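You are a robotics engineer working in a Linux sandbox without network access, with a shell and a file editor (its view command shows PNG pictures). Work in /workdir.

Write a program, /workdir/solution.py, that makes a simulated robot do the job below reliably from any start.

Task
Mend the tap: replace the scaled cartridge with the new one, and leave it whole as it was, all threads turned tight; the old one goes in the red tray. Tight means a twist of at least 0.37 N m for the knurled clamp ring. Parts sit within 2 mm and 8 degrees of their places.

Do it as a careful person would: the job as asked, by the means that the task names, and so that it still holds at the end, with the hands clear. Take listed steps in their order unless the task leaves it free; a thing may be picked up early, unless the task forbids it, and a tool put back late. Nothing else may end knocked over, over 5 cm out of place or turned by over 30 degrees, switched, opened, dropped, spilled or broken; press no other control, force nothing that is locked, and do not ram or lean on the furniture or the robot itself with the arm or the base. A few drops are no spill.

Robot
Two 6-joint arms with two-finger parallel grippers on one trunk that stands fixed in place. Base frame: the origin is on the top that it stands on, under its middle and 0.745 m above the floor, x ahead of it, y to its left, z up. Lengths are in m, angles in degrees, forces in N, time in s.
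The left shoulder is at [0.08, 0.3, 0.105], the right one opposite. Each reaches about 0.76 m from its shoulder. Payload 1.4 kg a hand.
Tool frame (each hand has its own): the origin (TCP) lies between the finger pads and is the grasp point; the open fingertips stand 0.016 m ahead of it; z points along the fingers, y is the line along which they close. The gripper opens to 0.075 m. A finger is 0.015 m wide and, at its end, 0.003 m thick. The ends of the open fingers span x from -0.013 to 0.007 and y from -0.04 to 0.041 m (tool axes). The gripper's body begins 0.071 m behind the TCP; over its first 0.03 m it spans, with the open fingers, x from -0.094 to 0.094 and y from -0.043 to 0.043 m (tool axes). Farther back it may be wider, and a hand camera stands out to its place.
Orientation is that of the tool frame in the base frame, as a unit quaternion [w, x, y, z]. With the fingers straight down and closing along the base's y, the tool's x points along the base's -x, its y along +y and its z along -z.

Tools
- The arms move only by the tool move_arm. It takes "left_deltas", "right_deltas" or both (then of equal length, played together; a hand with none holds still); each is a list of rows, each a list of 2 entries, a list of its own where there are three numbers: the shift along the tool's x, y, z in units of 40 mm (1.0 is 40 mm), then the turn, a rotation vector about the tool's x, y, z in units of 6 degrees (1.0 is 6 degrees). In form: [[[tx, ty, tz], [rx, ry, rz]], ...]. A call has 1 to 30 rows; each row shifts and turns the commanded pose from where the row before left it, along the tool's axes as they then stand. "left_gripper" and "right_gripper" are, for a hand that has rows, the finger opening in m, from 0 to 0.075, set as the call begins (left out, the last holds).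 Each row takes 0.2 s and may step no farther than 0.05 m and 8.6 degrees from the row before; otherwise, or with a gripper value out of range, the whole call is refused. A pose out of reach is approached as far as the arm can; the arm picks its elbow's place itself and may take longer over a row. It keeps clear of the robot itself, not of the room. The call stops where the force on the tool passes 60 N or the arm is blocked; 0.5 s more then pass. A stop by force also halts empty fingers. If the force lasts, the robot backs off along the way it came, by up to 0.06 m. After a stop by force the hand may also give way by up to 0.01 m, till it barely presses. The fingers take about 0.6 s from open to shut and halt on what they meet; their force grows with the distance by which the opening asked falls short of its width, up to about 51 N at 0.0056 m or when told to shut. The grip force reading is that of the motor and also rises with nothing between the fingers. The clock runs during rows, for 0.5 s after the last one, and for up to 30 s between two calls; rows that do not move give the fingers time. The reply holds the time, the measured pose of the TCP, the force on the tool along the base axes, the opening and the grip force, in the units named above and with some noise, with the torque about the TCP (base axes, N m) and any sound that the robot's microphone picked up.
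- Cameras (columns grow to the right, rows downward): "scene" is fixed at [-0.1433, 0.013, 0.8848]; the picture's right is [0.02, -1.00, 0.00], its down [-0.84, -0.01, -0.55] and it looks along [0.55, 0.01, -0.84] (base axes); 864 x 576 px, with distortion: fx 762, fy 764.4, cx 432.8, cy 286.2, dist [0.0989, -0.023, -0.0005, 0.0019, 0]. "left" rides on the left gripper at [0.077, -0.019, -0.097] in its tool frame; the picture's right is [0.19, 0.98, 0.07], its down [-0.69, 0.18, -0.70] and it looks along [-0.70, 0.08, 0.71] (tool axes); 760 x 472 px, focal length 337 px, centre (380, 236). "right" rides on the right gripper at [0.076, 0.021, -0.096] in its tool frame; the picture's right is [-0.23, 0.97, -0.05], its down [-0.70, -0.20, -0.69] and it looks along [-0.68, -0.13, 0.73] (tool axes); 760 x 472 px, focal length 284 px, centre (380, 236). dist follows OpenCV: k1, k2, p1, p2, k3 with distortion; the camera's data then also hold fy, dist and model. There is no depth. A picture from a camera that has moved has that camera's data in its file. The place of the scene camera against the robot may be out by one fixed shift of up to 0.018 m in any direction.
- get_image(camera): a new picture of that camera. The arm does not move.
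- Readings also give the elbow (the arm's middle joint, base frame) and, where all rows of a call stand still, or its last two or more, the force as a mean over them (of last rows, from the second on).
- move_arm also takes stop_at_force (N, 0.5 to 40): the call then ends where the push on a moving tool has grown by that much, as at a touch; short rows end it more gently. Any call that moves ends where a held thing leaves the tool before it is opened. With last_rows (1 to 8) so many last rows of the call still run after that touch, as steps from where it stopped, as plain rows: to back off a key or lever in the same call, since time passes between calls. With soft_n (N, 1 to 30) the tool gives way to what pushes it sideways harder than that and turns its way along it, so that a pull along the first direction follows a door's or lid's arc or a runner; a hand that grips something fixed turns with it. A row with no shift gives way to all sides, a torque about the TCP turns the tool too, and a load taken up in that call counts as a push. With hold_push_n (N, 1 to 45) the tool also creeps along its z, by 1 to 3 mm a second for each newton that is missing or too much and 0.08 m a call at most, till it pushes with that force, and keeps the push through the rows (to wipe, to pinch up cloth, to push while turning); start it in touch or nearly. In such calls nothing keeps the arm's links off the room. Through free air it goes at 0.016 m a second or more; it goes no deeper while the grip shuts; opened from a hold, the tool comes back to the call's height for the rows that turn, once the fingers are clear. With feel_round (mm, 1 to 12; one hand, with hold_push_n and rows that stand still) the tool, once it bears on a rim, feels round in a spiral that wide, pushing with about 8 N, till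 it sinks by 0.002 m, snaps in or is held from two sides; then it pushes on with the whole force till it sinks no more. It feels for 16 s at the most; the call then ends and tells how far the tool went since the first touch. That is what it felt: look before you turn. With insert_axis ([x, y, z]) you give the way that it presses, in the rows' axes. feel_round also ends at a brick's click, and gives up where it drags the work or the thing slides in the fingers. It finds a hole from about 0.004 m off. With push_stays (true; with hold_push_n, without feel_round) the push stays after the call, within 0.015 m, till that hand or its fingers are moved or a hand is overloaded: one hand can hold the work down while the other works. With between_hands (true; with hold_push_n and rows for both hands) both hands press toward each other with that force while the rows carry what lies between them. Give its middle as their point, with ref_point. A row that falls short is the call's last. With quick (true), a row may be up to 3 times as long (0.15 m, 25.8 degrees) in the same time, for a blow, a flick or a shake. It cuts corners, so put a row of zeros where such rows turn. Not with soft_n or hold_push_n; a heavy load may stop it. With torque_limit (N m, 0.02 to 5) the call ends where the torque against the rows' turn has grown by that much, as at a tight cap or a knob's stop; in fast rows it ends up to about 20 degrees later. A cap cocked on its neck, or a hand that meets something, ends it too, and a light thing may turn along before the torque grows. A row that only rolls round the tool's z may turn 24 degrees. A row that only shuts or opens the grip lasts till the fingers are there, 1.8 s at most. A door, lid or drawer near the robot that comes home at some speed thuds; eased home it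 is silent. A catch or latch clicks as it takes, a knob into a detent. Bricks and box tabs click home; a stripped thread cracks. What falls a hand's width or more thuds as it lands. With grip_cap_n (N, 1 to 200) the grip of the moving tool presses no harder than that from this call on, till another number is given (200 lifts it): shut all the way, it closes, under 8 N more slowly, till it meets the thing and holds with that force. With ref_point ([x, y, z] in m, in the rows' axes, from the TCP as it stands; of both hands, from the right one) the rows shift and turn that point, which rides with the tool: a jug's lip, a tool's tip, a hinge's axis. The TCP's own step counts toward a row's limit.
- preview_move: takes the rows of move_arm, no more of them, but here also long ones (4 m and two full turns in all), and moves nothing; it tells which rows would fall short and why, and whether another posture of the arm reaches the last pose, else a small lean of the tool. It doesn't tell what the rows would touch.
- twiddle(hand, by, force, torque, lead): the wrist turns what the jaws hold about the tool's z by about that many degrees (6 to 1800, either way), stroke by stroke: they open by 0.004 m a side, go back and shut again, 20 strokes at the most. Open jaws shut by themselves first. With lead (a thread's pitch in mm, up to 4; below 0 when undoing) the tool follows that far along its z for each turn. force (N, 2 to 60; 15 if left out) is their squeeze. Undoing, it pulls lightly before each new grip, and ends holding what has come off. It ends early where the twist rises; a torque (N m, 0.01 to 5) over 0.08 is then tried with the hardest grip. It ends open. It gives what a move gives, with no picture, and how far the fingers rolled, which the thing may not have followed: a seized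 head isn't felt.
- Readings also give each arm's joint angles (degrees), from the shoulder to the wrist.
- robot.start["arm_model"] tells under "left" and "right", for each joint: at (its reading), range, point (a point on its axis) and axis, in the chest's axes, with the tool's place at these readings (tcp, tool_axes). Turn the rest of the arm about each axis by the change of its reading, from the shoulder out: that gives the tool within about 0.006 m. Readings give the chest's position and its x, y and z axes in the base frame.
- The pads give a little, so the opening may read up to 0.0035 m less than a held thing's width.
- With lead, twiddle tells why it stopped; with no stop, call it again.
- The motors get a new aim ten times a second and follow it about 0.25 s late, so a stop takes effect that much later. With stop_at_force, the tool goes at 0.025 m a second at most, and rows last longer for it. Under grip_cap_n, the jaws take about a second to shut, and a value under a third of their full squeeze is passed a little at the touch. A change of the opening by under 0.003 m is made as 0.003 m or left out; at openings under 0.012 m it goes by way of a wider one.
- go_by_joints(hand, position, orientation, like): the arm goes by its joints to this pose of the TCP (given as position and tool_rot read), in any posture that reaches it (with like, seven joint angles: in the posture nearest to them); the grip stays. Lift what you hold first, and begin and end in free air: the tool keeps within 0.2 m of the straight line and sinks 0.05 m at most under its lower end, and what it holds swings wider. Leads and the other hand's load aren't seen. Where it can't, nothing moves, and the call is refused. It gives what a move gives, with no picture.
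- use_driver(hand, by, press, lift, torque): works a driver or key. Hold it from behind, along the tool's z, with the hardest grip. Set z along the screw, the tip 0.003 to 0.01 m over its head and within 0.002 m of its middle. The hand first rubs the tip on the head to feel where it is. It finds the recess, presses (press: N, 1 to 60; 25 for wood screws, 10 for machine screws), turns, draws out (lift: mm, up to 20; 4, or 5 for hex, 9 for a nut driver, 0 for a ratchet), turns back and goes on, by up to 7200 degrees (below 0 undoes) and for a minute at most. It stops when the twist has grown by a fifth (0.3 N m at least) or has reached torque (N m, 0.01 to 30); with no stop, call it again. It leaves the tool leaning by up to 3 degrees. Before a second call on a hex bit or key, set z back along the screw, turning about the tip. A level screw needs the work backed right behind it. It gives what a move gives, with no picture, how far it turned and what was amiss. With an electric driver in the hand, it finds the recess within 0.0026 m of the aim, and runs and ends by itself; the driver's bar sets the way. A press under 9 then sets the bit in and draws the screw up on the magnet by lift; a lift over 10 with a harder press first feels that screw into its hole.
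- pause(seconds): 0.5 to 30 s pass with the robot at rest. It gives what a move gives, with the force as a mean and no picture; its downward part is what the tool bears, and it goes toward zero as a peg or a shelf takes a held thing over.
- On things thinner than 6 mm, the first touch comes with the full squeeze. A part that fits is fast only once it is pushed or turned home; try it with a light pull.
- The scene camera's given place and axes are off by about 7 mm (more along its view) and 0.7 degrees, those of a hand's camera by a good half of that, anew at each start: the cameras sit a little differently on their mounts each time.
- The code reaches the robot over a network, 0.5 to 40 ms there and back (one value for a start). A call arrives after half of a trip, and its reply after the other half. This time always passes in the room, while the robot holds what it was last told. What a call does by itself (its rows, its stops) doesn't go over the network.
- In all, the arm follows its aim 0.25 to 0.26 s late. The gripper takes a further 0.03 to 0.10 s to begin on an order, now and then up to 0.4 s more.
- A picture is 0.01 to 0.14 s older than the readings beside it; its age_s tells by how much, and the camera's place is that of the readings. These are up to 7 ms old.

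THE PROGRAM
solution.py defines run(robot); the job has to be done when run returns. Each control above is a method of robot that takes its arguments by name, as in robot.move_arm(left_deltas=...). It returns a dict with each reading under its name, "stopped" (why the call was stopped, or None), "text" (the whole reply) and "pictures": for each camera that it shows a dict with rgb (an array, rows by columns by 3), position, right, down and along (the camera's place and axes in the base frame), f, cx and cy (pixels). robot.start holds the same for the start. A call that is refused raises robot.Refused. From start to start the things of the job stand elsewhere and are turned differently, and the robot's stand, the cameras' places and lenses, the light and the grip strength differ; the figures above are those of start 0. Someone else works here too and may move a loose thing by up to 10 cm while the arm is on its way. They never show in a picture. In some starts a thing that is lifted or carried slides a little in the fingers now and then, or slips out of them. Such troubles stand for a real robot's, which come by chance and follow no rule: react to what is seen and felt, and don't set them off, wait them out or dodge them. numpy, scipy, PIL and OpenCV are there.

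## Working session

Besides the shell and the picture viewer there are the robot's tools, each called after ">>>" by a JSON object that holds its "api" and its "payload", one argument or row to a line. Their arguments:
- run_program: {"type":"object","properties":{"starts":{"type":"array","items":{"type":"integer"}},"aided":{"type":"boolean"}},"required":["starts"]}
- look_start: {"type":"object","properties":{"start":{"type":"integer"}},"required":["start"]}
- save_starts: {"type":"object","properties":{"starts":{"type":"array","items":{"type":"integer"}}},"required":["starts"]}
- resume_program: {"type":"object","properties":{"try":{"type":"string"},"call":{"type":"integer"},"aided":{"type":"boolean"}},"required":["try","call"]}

Start 0 reads:
clock: 0.0
left_position: [0.3974, 0.2964, 0.1052]
left_tool_rot: [-0.006, 0.0, 1.0, -0.002]
left_wrist_force: [0.5, -0.2, 0.3]
left_wrist_torque: [0.0, -0.02, 0.02]
left_gripper_width: 0.075
left_finger_force: 0.0
left_joint angles: [0.4, 25.1, 0.0, 78.4, 77.2, 89.7, 0.4]
left_elbow: [0.192, 0.299, 0.344]
right_position: [0.3973, -0.298, 0.1213]
right_tool_rot: [-0.012, -0.003, 1.0, -0.004]
right_wrist_force: [0.0, -0.4, 0.2]
right_wrist_torque: [0.02, 0.01, -0.03]
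right_gripper_width: 0.075
right_finger_force: 0.0
right_joint angles: [0.6, 26.0, 0.0, 73.6, 81.8, 90.5, 0.3]
right_elbow: [0.196, -0.2989, 0.342]
chest position: [0.0001, 0.0, 0.1049]
chest axes: [[1.0, 0.0, 0.0], [0.0, 1.0, 0.0], [0.0, 0.0, 1.0]]
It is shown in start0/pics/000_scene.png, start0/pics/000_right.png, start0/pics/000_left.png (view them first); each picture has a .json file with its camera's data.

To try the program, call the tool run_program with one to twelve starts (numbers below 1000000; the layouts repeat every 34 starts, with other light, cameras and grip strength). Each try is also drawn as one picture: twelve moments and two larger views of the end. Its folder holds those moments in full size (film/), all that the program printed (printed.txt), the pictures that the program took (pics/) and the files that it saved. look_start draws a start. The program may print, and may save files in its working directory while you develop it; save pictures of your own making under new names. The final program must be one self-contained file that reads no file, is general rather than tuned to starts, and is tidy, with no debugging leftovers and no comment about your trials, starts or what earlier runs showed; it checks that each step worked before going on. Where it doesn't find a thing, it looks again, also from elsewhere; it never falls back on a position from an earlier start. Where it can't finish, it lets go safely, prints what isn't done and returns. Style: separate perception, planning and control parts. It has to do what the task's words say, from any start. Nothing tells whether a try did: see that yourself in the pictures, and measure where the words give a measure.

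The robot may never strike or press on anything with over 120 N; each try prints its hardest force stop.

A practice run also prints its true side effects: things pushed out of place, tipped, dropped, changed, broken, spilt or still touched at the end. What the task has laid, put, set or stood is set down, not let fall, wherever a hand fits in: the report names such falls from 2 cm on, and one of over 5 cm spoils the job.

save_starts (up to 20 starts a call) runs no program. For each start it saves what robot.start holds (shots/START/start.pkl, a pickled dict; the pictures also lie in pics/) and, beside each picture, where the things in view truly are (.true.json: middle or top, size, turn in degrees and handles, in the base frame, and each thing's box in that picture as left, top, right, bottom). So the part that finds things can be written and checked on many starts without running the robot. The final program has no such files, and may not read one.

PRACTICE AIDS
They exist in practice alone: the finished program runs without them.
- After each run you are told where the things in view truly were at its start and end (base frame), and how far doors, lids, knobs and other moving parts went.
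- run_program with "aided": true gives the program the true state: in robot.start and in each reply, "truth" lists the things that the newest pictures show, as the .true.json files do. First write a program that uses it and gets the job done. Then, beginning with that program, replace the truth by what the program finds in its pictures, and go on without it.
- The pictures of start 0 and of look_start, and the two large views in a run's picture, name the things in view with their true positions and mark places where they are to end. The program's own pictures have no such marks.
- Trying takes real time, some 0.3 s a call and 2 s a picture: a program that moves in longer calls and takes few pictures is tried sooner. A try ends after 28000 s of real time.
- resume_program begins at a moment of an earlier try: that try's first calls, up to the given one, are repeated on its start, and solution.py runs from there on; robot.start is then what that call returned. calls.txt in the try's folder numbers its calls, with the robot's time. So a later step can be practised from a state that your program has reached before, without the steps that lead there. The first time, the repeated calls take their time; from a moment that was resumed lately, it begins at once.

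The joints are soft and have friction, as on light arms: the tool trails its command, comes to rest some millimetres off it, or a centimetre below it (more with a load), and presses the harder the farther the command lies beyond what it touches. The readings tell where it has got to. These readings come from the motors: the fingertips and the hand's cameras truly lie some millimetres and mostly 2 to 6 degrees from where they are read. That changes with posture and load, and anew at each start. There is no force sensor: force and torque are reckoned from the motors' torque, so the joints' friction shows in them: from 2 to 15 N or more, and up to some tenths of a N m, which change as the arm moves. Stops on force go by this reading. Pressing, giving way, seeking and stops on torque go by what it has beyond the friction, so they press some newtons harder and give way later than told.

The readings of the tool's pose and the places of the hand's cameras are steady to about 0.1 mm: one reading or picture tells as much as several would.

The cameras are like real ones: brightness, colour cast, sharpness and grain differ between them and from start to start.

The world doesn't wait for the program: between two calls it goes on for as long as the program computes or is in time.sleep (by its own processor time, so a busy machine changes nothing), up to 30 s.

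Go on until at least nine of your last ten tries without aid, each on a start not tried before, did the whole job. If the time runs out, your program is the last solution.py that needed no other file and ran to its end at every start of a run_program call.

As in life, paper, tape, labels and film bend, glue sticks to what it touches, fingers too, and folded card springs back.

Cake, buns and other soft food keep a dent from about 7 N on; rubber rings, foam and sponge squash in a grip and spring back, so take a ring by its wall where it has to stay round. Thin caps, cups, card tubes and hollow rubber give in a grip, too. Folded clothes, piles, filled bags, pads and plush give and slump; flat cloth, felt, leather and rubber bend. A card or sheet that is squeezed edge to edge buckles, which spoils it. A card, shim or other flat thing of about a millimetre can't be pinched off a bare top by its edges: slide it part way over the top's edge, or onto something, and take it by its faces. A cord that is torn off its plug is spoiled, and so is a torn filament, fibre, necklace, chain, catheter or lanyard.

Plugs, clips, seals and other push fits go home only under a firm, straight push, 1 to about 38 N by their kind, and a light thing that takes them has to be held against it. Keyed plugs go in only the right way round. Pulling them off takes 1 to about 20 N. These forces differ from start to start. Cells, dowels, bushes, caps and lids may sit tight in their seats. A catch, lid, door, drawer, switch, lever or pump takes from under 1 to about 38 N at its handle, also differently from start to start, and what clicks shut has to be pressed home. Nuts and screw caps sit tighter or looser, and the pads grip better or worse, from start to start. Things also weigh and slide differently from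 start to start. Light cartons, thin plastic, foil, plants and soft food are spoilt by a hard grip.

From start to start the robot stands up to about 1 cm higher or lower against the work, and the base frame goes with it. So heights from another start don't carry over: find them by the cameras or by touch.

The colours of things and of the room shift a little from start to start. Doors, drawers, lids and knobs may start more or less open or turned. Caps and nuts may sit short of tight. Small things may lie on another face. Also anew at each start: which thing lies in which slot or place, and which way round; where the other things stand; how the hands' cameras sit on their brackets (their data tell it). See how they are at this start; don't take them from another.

```bash
cd /workdir; ls -laR . | head -50; cat start0/pics/*.json; nproc; free -g; python3 -V
```

```text
.:
total 16
drwxr-xr-x  4 agent agent 4096 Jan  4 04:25 .
drwxr-xr-x 22 root  root  4096 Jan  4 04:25 ..
drwxr-xr-x  2 agent agent 4096 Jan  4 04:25 pics
drwxr-xr-x  3 agent agent 4096 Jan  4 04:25 start0

./pics:
total 8
drwxr-xr-x 2 agent agent 4096 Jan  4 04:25 .
drwxr-xr-x 4 agent agent 4096 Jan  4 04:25 ..

./start0:
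total 12
drwxr-xr-x 3 agent agent 4096 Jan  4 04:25 .
drwxr-xr-x 4 agent agent 4096 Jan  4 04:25 ..
drwxr-xr-x 2 agent agent 4096 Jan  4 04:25 pics

./start0/pics:
total 1560
drwxr-xr-x 2 agent agent   4096 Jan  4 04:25 .
drwxr-xr-x 3 agent agent   4096 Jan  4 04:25 ..
-rw-r--r-- 1 agent agent    199 Jan  1  1970 000_left.json
-rw-r--r-- 1 agent agent 391783 Jan  1  1970 000_left.png
-rw-r--r-- 1 agent agent    199 Jan  1  1970 000_right.json
-rw-r--r-- 1 agent agent 455279 Jan  1  1970 000_right.png
-rw-r--r-- 1 agent agent    276 Jan  1  1970 000_scene.json
-rw-r--r-- 1 agent agent 721188 Jan  1  1970 000_scene.png
{"position": [0.3219, 0.2768, 0.2024], "right": [-0.1865, 0.9802, -0.0665], "down": [0.6968, 0.1797, 0.6945], "along": [0.6926, 0.0832, -0.7165], "f": 337.2, "cx": 380.0, "cy": 236.0, "age_s": 0.032}{"position": [0.3228, -0.2757, 0.2192], "right": [0.2255, 0.9736, 0.0342], "down": [0.7164, -0.1895, 0.6715], "along": [0.6603, -0.127, -0.7402], "f": 283.5, "cx": 380.0, "cy": 236.0, "age_s": 0.036}{"position": [-0.1433, 0.013, 0.8848], "right": [0.0176, -0.9998, 0.0], "down": [-0.8372, -0.0148, -0.5466], "along": [0.5465, 0.0096, -0.8374], "f": 762.0, "cx": 432.8, "cy": 286.2, "fy": 764.4, "dist": [0.0989, -0.023, -0.0005, 0.0019, 0], "model": "radial", "age_s": 0.035}2
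               total        used        free      shared  buff/cache   available
Mem:               3           0           3           0           0           3
Swap:              0           0           0
Python 3.13.15
```

View /workdir/start0/pics/000_scene.png

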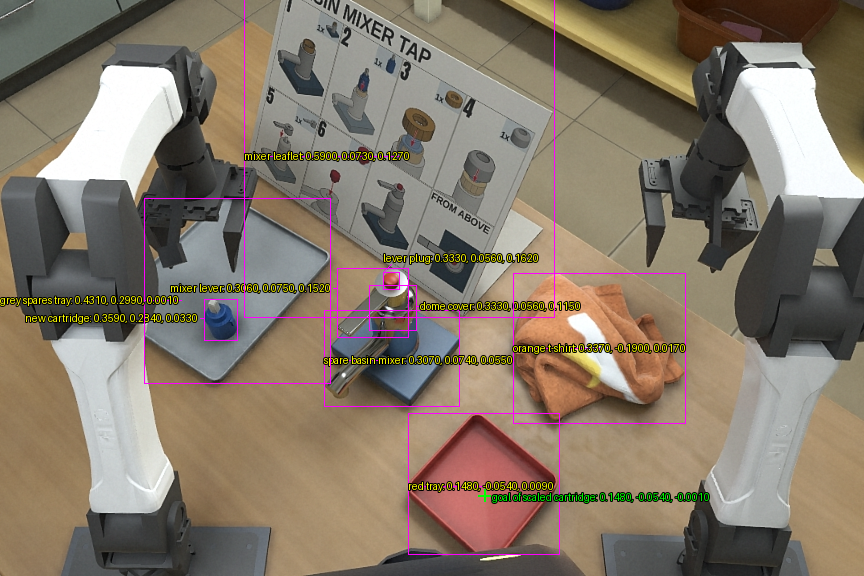

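View /workdir/start0/pics/000_right.png

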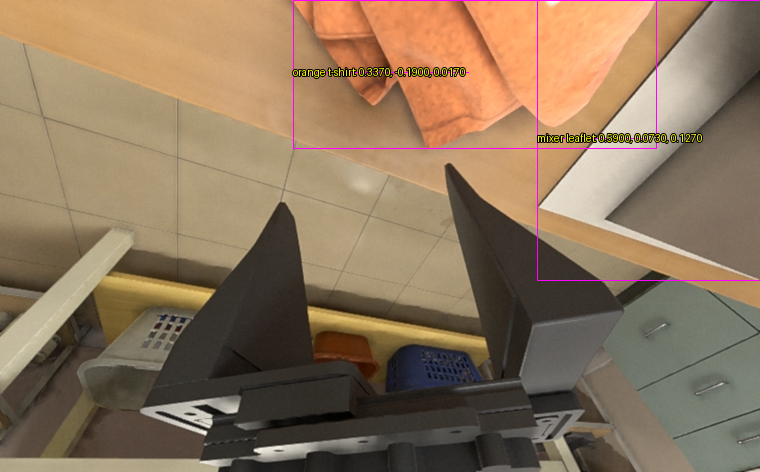

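View /workdir/start0/pics/000_left.png

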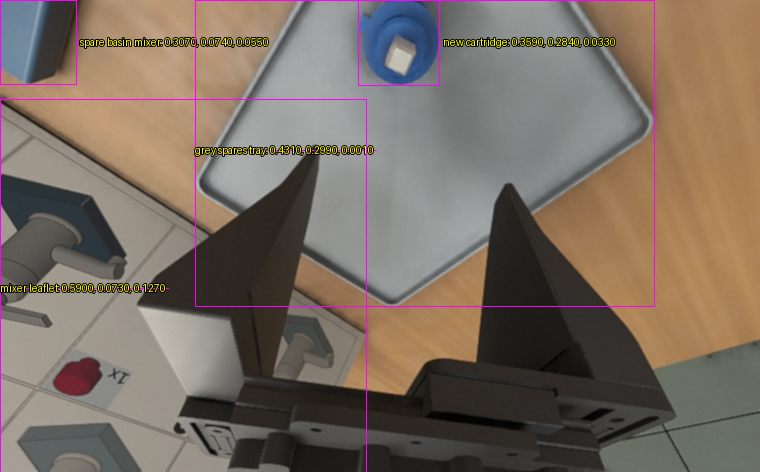

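>>> {"api": "save_starts", "payload": {
  "starts": [0,1,2,3,4,5,6,7,8,9,10,11,12,13,14,15,16,17,18,19]
}}

```text
shots/0: start.pkl, pics/000_scene.true.json, pics/000_right.true.json, pics/000_left.true.json
shots/1: start.pkl, pics/000_scene.true.json, pics/000_right.true.json, pics/000_left.true.json
shots/2: start.pkl, pics/000_scene.true.json, pics/000_right.true.json, pics/000_left.true.json
shots/3: start.pkl, pics/000_scene.true.json, pics/000_right.true.json, pics/000_left.true.json
shots/4: start.pkl, pics/000_scene.true.json, pics/000_right.true.json, pics/000_left.true.json
shots/5: start.pkl, pics/000_scene.true.json, pics/000_right.true.json, pics/000_left.true.json
shots/6: start.pkl, pics/000_scene.true.json, pics/000_right.true.json, pics/000_left.true.json
shots/7: start.pkl, pics/000_scene.true.json, pics/000_right.true.json, pics/000_left.true.json
shots/8: start.pkl, pics/000_scene.true.json, pics/000_right.true.json, pics/000_left.true.json
shots/9: start.pkl, pics/000_scene.true.json, pics/000_right.true.json, pics/000_left.true.json
shots/10: start.pkl, pics/000_scene.true.json, pics/000_right.true.json, pics/000_left.true.json
shots/11: start.pkl, pics/000_scene.true.json, pics/000_right.true.json, pics/000_left.true.json
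shots/12: start.pkl, pics/000_scene.true.json, pics/000_right.true.json, pics/000_left.true.json
shots/13: start.pkl, pics/000_scene.true.json, pics/000_right.true.json, pics/000_left.true.json
shots/14: start.pkl, pics/000_scene.true.json, pics/000_right.true.json, pics/000_left.true.json
shots/15: start.pkl, pics/000_scene.true.json, pics/000_right.true.json, pics/000_left.true.json
shots/16: start.pkl, pics/000_scene.true.json, pics/000_right.true.json, pics/000_left.true.json
shots/17: start.pkl, pics/000_scene.true.json, pics/000_right.true.json, pics/000_left.true.json
shots/18: start.pkl, pics/000_scene.true.json, pics/000_right.true.json, pics/000_left.true.json
shots/19: start.pkl, pics/000_scene.true.json, pics/000_right.true.json, pics/000_left.true.json
```

>>> {"api": "save_starts", "payload": {
  "starts": [20,21,22,23,24,25,26,27,28,29,30,31,32,33,34,35,36,37,38,39]
}}

```text
shots/20: start.pkl, pics/000_scene.true.json, pics/000_right.true.json, pics/000_left.true.json
shots/21: start.pkl, pics/000_scene.true.json, pics/000_right.true.json, pics/000_left.true.json
shots/22: start.pkl, pics/000_scene.true.json, pics/000_right.true.json, pics/000_left.true.json
shots/23: start.pkl, pics/000_scene.true.json, pics/000_right.true.json, pics/000_left.true.json
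shots/24: start.pkl, pics/000_scene.true.json, pics/000_right.true.json, pics/000_left.true.json
shots/25: start.pkl, pics/000_scene.true.json, pics/000_right.true.json, pics/000_left.true.json
shots/26: start.pkl, pics/000_scene.true.json, pics/000_right.true.json, pics/000_left.true.json
shots/27: start.pkl, pics/000_scene.true.json, pics/000_right.true.json, pics/000_left.true.json
shots/28: start.pkl, pics/000_scene.true.json, pics/000_right.true.json, pics/000_left.true.json
shots/29: start.pkl, pics/000_scene.true.json, pics/000_right.true.json, pics/000_left.true.json
shots/30: start.pkl, pics/000_scene.true.json, pics/000_right.true.json, pics/000_left.true.json
shots/31: start.pkl, pics/000_scene.true.json, pics/000_right.true.json, pics/000_left.true.json
shots/32: start.pkl, pics/000_scene.true.json, pics/000_right.true.json, pics/000_left.true.json
shots/33: start.pkl, pics/000_scene.true.json, pics/000_right.true.json, pics/000_left.true.json
shots/34: start.pkl, pics/000_scene.true.json, pics/000_right.true.json, pics/000_left.true.json
shots/35: start.pkl, pics/000_scene.true.json, pics/000_right.true.json, pics/000_left.true.json
shots/36: start.pkl, pics/000_scene.true.json, pics/000_right.true.json, pics/000_left.true.json
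shots/37: start.pkl, pics/000_scene.true.json, pics/000_right.true.json, pics/000_left.true.json
shots/38: start.pkl, pics/000_scene.true.json, pics/000_right.true.json, pics/000_left.true.json
shots/39: start.pkl, pics/000_scene.true.json, pics/000_right.true.json, pics/000_left.true.json
```

```bash
cd /workdir; ls -R shots/0; cat shots/0/pics/000_scene.true.json; python3 -c "
import pickle
d=pickle.load(open('shots/0/start.pkl','rb'))
for k,v in d.items():
    if k=='pictures':
        for c,p in v.items(): print(c,{a:(b if a!='rgb' else b.shape) for a,b in p.items()})
    else: print(k,':',v)
"; pip list 2>/dev/null; which gcc g++ cc
```

```text
shots/0:
pics
start.pkl

shots/0/pics:
000_left.json
000_left.png
000_left.true.json
000_right.json
000_right.png
000_right.true.json
000_scene.json
000_scene.png
000_scene.true.json
{"time_s": 0.0, "things": [{"name": "spare basin mixer", "centre": [0.307, 0.074, 0.055], "size": [0.13, 0.174, 0.12], "yaw": -125.0, "tilt": 0, "foot_top_z": [-0.005, 0.115], "box": [324, 310, 459, 406]}, {"name": "new cartridge", "centre": [0.359, 0.284, 0.033], "size": [0.035, 0.038, 0.068], "yaw": -17.0, "tilt": 0, "foot_top_z": [-0.001, 0.067], "box": [204, 299, 237, 340]}, {"name": "dome cover", "centre": [0.333, 0.056, 0.115], "size": [0.056, 0.056, 0.033], "yaw": -125.0, "tilt": 0, "foot_top_z": [0.099, 0.132], "box": [369, 285, 416, 330]}, {"name": "mixer lever", "centre": [0.306, 0.075, 0.152], "size": [0.038, 0.105, 0.034], "yaw": -125.0, "tilt": 0, "foot_top_z": [0.135, 0.169], "box": [337, 268, 408, 337]}, {"name": "lever plug", "centre": [0.333, 0.056, 0.162], "size": [0.018, 0.018, 0.017], "yaw": -125.0, "tilt": 0, "foot_top_z": [0.153, 0.17], "box": [383, 272, 399, 289]}, {"name": "red tray", "top": [0.148, -0.054, -0.001], "size":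 [0.12, 0.12], "yaw": -131.0}, {"name": "grey spares tray", "centre": [0.431, 0.299, 0.001], "size": [0.2, 0.24, 0.012], "yaw": -123.0, "tilt": 0, "foot_top_z": [-0.005, 0.007], "box": [144, 198, 330, 383]}, {"name": "orange t-shirt", "centre": [0.337, -0.19, 0.017], "corners": [[0.236, -0.145, 0.005], [0.303, -0.314, 0.0], [0.432, -0.248, 0.01], [0.396, -0.115, 0.011]], "top_z": 0.06, "own_corners": [[0.39, -0.205, -0.002], [0.33, -0.192, -0.004], [0.352, -0.121, -0.004], [0.296, -0.306, -0.004]], "lies_open": 0.22, "neck": [0.279, -0.187, -0.003], "box": [513, 273, 685, 423]}, {"name": "mixer leaflet", "centre": [0.59, 0.073, 0.127], "size": [0.42, 0.193, 0.265], "yaw": -128.0, "tilt": 0, "foot_top_z": [-0.005, 0.26], "box": [244, -9, 554, 317]}, {"name": "red tray", "centre": [0.148, -0.054, 0.009], "size": [0.13, 0.13, 0.028], "yaw": -131.0, "tilt": 0, "foot_top_z": [-0.005, 0.023], "box": [408, 413, 559, 554]}]}stopped : None
text : clock: 0.0
left_position: [0.3974, 0.2964, 0.1052]
left_tool_rot: [-0.006, 0.0, 1.0, -0.002]
left_wrist_force: [0.5, -0.2, 0.3]
left_wrist_torque: [0.0, -0.02, 0.02]
left_gripper_width: 0.075
left_finger_force: 0.0
left_joint angles: [0.4, 25.1, 0.0, 78.4, 77.2, 89.7, 0.4]
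left_elbow: [0.192, 0.299, 0.344]
right_position: [0.3973, -0.298, 0.1213]
right_tool_rot: [-0.012, -0.003, 1.0, -0.004]
right_wrist_force: [0.0, -0.4, 0.2]
right_wrist_torque: [0.02, 0.01, -0.03]
right_gripper_width: 0.075
right_finger_force: 0.0
right_joint angles: [0.6, 26.0, 0.0, 73.6, 81.8, 90.5, 0.3]
right_elbow: [0.196, -0.2989, 0.342]
chest position: [0.0001, 0.0, 0.1049]
chest axes: [[1.0, 0.0, 0.0], [0.0, 1.0, 0.0], [0.0, 0.0, 1.0]]
clock : 0.0
left_position : [0.3974, 0.2964, 0.1052]
left_tool_rot : [-0.006, 0.0, 1.0, -0.002]
left_wrist_force : [0.5, -0.2, 0.3]
left_wrist_torque : [0.0, -0.02, 0.02]
left_gripper_width : 0.075
left_finger_force : 0.0
left_joint angles : [0.4, 25.1, 0.0, 78.4, 77.2, 89.7, 0.4]
left_elbow : [0.192, 0.299, 0.344]
right_position : [0.3973, -0.298, 0.1213]
right_tool_rot : [-0.012, -0.003, 1.0, -0.004]
right_wrist_force : [0.0, -0.4, 0.2]
right_wrist_torque : [0.02, 0.01, -0.03]
right_gripper_width : 0.075
right_finger_force : 0.0
right_joint angles : [0.6, 26.0, 0.0, 73.6, 81.8, 90.5, 0.3]
right_elbow : [0.196, -0.2989, 0.342]
chest position : [0.0001, 0.0, 0.1049]
chest axes : [[1.0, 0.0, 0.0], [0.0, 1.0, 0.0], [0.0, 0.0, 1.0]]
scene {'position': array([-0.1433,  0.013 ,  0.8848]), 'right': array([ 0.0176, -0.9998,  0.    ]), 'down': array([-0.8372, -0.0148, -0.5466]), 'along': array([ 0.5465,  0.0096, -0.8374]), 'f': 762.0, 'cx': 432.8, 'cy': 286.2, 'fy': 764.4, 'dist': array([ 0.0989, -0.023 , -0.0005,  0.0019,  0.    ]), 'model': 'radial', 'age_s': 0.035, 'rgb': (576, 864, 3)}
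right {'position': array([ 0.3228, -0.2757,  0.2192]), 'right': array([0.2255, 0.9736, 0.0342]), 'down': array([ 0.7164, -0.1895,  0.6715]), 'along': array([ 0.6603, -0.127 , -0.7402]), 'f': 283.5, 'cx': 380.0, 'cy': 236.0, 'age_s': 0.036, 'rgb': (472, 760, 3)}
left {'position': array([0.3219, 0.2768, 0.2024]), 'right': array([-0.1865,  0.9802, -0.0665]), 'down': array([0.6968, 0.1797, 0.6945]), 'along': array([ 0.6926,  0.0832, -0.7165]), 'f': 337.2, 'cx': 380.0, 'cy': 236.0, 'age_s': 0.032, 'rgb': (472, 760, 3)}
arm_model : {'left': {'at': [0.45, 25.12, 0.01, 78.43, 77.15, 89.74, 0.41], 'range': [[-148.0, 173.0], [-88.0, 118.0], [0.0, 0.0], [2.0, 175.0], [-88.0, 88.0], [2.0, 178.0], [-118.0, 118.0]], 'point': [[0.06, 0.3, -0.0409], [0.08, 0.2998, 0.0], [0.08, 0.2998, 0.0], [0.1921, 0.2989, 0.2391], [0.4443, 0.297, 0.2399], [0.4829, 0.2967, 0.1655], [0.443, 0.2968, 0.1307]], 'axis': [[0.0, 0.0, -1.0], [0.0078, 1.0, 0.0], [0.0, 0.0, 0.0], [0.0078, 1.0, 0.0], [0.0078, 1.0, 0.0], [0.9999, -0.0078, -0.0124], [0.0125, 0.0044, 0.9999]], 'slides': [False, False, False, False, False, False, False], 'tcp': [0.3973, 0.2963, 0.0002], 'tool_axes': [[-0.9999, 0.0007, 0.0125], [0.0007, 1.0, -0.0044], [-0.0125, -0.0044, -0.9999]]}, 'right': {'at': [0.55, 25.99, 0.0, 73.63, 81.83, 90.54, 0.27], 'range': [[-148.0, 173.0], [-88.0, 118.0], [0.0, 0.0], [2.0, 175.0], [-88.0, 88.0], [2.0, 178.0], [-118.0, 118.0]], 'point': [[0.06, -0.3, -0.0409], [0.08, -0.2998, 0.0], [0.08, -0.2998, 0.0], [0.1957, -0.2987, 0.2373], [0.4473, -0.2962, 0.2555], [0.4849, -0.2959, 0.1806], [0.4445, -0.2966, 0.1463]], 'axis': [[0.0, 0.0, 1.0], [-0.0097, 1.0, 0.0], [0.0, 0.0, 0.0], [-0.0097, 1.0, 0.0], [-0.0097, 1.0, 0.0], [-0.9996, -0.0096, 0.0253], [-0.0252, -0.0097, -0.9996]], 'slides': [False, False, False, False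, False, False, False], 'tcp': [0.3972, -0.2981, 0.0164], 'tool_axes': [[-0.9997, -0.005, 0.0253], [-0.0053, 0.9999, -0.0096], [-0.0252, -0.0097, -0.9996]]}}which: no gcc in (/usr/local/sbin:/usr/local/bin:/usr/sbin:/usr/bin:/sbin:/bin)
which: no g++ in (/usr/local/sbin:/usr/local/bin:/usr/sbin:/usr/bin:/sbin:/bin)
which: no cc in (/usr/local/sbin:/usr/local/bin:/usr/sbin:/usr/bin:/sbin:/bin)
```

```bash
cd /workdir; python3 -c "
import numpy, scipy, cv2, PIL; print(numpy.__version__, scipy.__version__, cv2.__version__, PIL.__version__)
import importlib
for m in ['matplotlib','torch','sklearn','numba','mujoco','skimage']:
    try: importlib.import_module(m); print(m,'ok')
    except Exception as e: print(m,'no')
"
mkdir -p tools view; cat > tools/mont.py <<'E'
import sys,cv2,numpy as np
def mont(ims,cols,out,labels=None):
    h=max(i.shape[0] for i in ims); w=max(i.shape[1] for i in ims)
    rows=(len(ims)+cols-1)//cols
    M=np.zeros((rows*h,cols*w,3),np.uint8)
    for k,i in enumerate(ims):
        if i.ndim==2: i=cv2.cvtColor(i,cv2.COLOR_GRAY2BGR)
        r,c=divmod(k,cols); M[r*h:r*h+i.shape[0],c*w:c*w+i.shape[1]]=i
        if labels is not None: cv2.putText(M,str(labels[k]),(c*w+4,r*h+16),0,0.55,(0,255,255),2)
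    cv2.imwrite(out,M)
if __name__=='__main__':
    out=sys.argv[1]; cols=int(sys.argv[2]); sc=float(sys.argv[3])
    ims=[cv2.resize(cv2.imread(f),None,fx=sc,fy=sc,interpolation=cv2.INTER_AREA if sc<1 else cv2.INTER_CUBIC) for f in sys.argv[4:]]
    mont(ims,cols,out,[f.split('/')[-1] for f in sys.argv[4:]])
E
python3 -c "
import sys; sys.path.insert(0,'tools')
from mont import *
import json
for b in range(3):
    ims=[cv2.resize(cv2.imread(f'shots/{s}/pics/000_scene.png'),None,fx=.58,fy=.58,interpolation=cv2.INTER_AREA) for s in range(b*12,b*12+12)]
    mont(ims,3,f'view/m{b}.png',list(range(b*12,b*12+12)))
for s in range(40):
    t=json.load(open(f'shots/{s}/pics/000_scene.true.json'))['things']
    d={x['name']:x for x in t}
    f=lambda n:(d[n].get('centre'),d[n].get('yaw')) if n in d else None
    print(s,'plug',f('lever plug'),'lev',f('mixer lever')[1],'body',f('spare basin mixer')[1],'new',f('new cartridge'),'red',f('red tray')[0][:2],'grey',f('grey spares tray')[0][:2],[n for n in d if n not in ('lever plug','mixer lever','spare basin mixer','new cartridge','red tray','grey spares tray','dome cover','mixer leaflet')])
"

```

```text
2.3.5 1.16.1 4.12.0 12.3.0
matplotlib no
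torch no
sklearn no
numba no
mujoco ok
skimage no
0 plug ([0.333, 0.056, 0.162], -125.0) lev -125.0 body -125.0 new ([0.359, 0.284, 0.033], -17.0) red [0.148, -0.054] grey [0.431, 0.299] ['orange t-shirt']
1 plug ([0.26, 0.07, 0.16], -103.0) lev -103.0 body -103.0 new ([0.17, 0.27, 0.031], 84.0) red [0.276, -0.106] grey [0.267, 0.294] ['orange t-shirt']
2 plug ([0.363, 0.118, 0.158], -115.0) lev -115.0 body -115.0 new ([0.219, 0.317, 0.029], -60.0) red [0.316, -0.099] grey [0.271, 0.372] ['orange t-shirt']
3 plug ([0.392, 0.129, 0.16], -84.0) lev -84.0 body -84.0 new ([0.24, 0.309, 0.031], -108.0) red [0.342, -0.089] grey [0.301, 0.375] ['orange t-shirt']
4 plug ([0.28, -0.018, 0.163], -133.0) lev -133.0 body -133.0 new ([0.331, 0.178, 0.034], -121.0) red [0.17, -0.161] grey [0.412, 0.184] ['orange t-shirt']
5 plug ([0.251, 0.187, 0.161], -95.0) lev -95.0 body -95.0 new ([0.185, 0.355, 0.032], -102.0) red [0.315, -0.016] grey [0.27, 0.4] ['orange t-shirt']
6 plug ([0.21, 0.124, 0.163], -76.0) lev -76.0 body -76.0 new ([0.247, 0.303, 0.035], 134.0) red [0.296, -0.058] grey [0.31, 0.339] ['orange t-shirt']
7 plug ([0.364, 0.105, 0.158], -99.0) lev -99.0 body -99.0 new ([0.264, 0.315, 0.029], 122.0) red [0.388, -0.069] grey [0.351, 0.36] ['orange t-shirt']
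8 plug ([0.4, 0.114, 0.159], -68.0) lev -68.0 body -68.0 new ([0.234, 0.296, 0.03], -72.0) red [0.37, -0.106] grey [0.329, 0.328] ['orange t-shirt']
9 plug ([0.319, 0.06, 0.165], -88.0) lev -88.0 body -88.0 new ([0.224, 0.291, 0.037], 72.0) red [0.272, -0.092] grey [0.308, 0.311] ['orange t-shirt']
10 plug ([0.268, 0.048, 0.158], -91.0) lev -91.0 body -91.0 new ([0.251, 0.216, 0.029], -26.0) red [0.321, -0.14] grey [0.301, 0.268] ['orange t-shirt']
11 plug ([0.222, 0.002, 0.162], -95.0) lev -95.0 body -95.0 new ([0.219, 0.167, 0.033], -89.0) red [0.301, -0.161] grey [0.284, 0.206] ['orange t-shirt']
12 plug ([0.305, 0.137, 0.165], -62.0) lev -62.0 body -62.0 new ([0.29, 0.304, 0.036], -89.0) red [0.344, -0.085] grey [0.359, 0.335] ['scaled cartridge', 'orange t-shirt']
13 plug ([0.313, 0.099, 0.164], -94.0) lev -94.0 body -94.0 new ([0.263, 0.301, 0.035], -44.0) red [0.367, -0.102] grey [0.316, 0.326] ['orange t-shirt']
14 plug ([0.34, 0.101, 0.158], -88.0) lev -88.0 body -88.0 new ([0.17, 0.32, 0.03], 154.0) red [0.357, -0.066] grey [0.261, 0.355] ['orange t-shirt']
15 plug ([0.394, 0.122, 0.159], -84.0) lev -84.0 body -84.0 new None red [0.362, -0.107] grey [0.31, 0.38] ['orange t-shirt']
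16 plug ([0.256, 0.114, 0.165], -93.0) lev -93.0 body -93.0 new ([0.184, 0.3, 0.036], 81.0) red [0.288, -0.066] grey [0.286, 0.325] ['orange t-shirt']
17 plug ([0.36, 0.223, 0.164], -60.0) lev -60.0 body -60.0 new ([0.228, 0.434, 0.035], -124.0) red [0.366, 0.034] grey [0.302, 0.49] ['orange t-shirt']
18 plug ([0.374, 0.11, 0.166], -70.0) lev -70.0 body -70.0 new ([0.267, 0.272, 0.038], -50.0) red [0.363, -0.061] grey [0.323, 0.32] ['orange t-shirt']
19 plug ([0.203, 0.052, 0.164], -101.0) lev -101.0 body -101.0 new ([0.2, 0.252, 0.035], 65.0) red [0.244, -0.146] grey [0.26, 0.293] ['orange t-shirt']
20 plug ([0.221, 0.073, 0.158], -128.0) lev -128.0 body -128.0 new ([0.348, 0.2, 0.029], 61.0) red [0.153, -0.119] grey [0.408, 0.19] ['orange t-shirt']
21 plug ([0.21, 0.011, 0.164], -120.0) lev -120.0 body -120.0 new ([0.176, 0.214, 0.035], 131.0) red [0.33, -0.201] grey [0.261, 0.25] ['orange t-shirt']
22 plug ([0.304, 0.202, 0.167], -89.0) lev -89.0 body -89.0 new ([0.248, 0.4, 0.038], 51.0) red [0.298, 0.016] grey [0.304, 0.427] ['orange t-shirt']
23 plug ([0.278, 0.106, 0.159], -92.0) lev -92.0 body -92.0 new ([0.381, 0.271, 0.03], -11.0) red [0.171, -0.111] grey [0.461, 0.243] ['orange t-shirt']
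24 plug ([0.228, 0.069, 0.161], -85.0) lev -85.0 body -85.0 new ([0.184, 0.221, 0.032], -99.0) red [0.294, -0.089] grey [0.276, 0.255] ['orange t-shirt']
25 plug ([0.328, 0.057, 0.158], -139.0) lev -139.0 body -139.0 new ([0.379, 0.29, 0.029], 140.0) red [0.194, -0.087] grey [0.471, 0.245] ['orange t-shirt']
26 plug ([0.308, 0.07, 0.165], -157.0) lev -157.0 body -157.0 new ([0.381, 0.28, 0.036], -161.0) red [0.201, -0.1] grey [0.467, 0.286] ['orange t-shirt']
27 plug ([0.298, 0.061, 0.158], -86.0) lev -86.0 body -86.0 new ([0.187, 0.238, 0.029], 57.0) red [0.339, -0.131] grey [0.269, 0.282] ['orange t-shirt']
28 plug ([0.373, 0.189, 0.162], -89.0) lev -89.0 body -89.0 new ([0.212, 0.371, 0.033], 128.0) red [0.297, -0.008] grey [0.306, 0.416] ['orange t-shirt']
29 plug ([0.243, 0.099, 0.163], -94.0) lev -94.0 body -94.0 new ([0.25, 0.238, 0.035], 133.0) red [0.354, -0.122] grey [0.311, 0.295] ['orange t-shirt']
30 plug ([0.335, 0.133, 0.164], -70.0) lev -70.0 body -70.0 new ([0.29, 0.333, 0.036], -12.0) red [0.328, -0.068] grey [0.358, 0.386] ['orange t-shirt']
31 plug ([0.372, 0.156, 0.163], -104.0) lev -104.0 body -104.0 new ([0.254, 0.343, 0.034], 41.0) red [0.341, -0.07] grey [0.331, 0.378] ['orange t-shirt']
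32 plug ([0.335, 0.158, 0.162], -93.0) lev -93.0 body -93.0 new None red [0.324, -0.048] grey [0.279, 0.37] ['orange t-shirt']
33 plug ([0.29, 0.119, 0.163], -95.0) lev -95.0 body -95.0 new ([0.406, 0.259, 0.034], -29.0) red [0.224, -0.128] grey [0.48, 0.276] ['orange t-shirt']
34 plug ([0.333, 0.056, 0.162], -125.0) lev -125.0 body -125.0 new ([0.359, 0.284, 0.033], -17.0) red [0.148, -0.054] grey [0.431, 0.299] ['orange t-shirt']
35 plug ([0.26, 0.07, 0.16], -103.0) lev -103.0 body -103.0 new ([0.17, 0.27, 0.031], 84.0) red [0.276, -0.106] grey [0.267, 0.294] ['orange t-shirt']
36 plug ([0.363, 0.118, 0.158], -115.0) lev -115.0 body -115.0 new ([0.219, 0.317, 0.029], -60.0) red [0.316, -0.099] grey [0.271, 0.372] ['orange t-shirt']
37 plug ([0.392, 0.129, 0.16], -84.0) lev -84.0 body -84.0 new ([0.24, 0.309, 0.031], -108.0) red [0.342, -0.089] grey [0.301, 0.375] ['orange t-shirt']
38 plug ([0.28, -0.018, 0.163], -133.0) lev -133.0 body -133.0 new ([0.331, 0.178, 0.034], -121.0) red [0.17, -0.161] grey [0.412, 0.184] ['orange t-shirt']
39 plug ([0.251, 0.187, 0.161], -95.0) lev -95.0 body -95.0 new ([0.185, 0.355, 0.032], -102.0) red [0.315, -0.016] grey [0.27, 0.4] ['orange t-shirt']
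```

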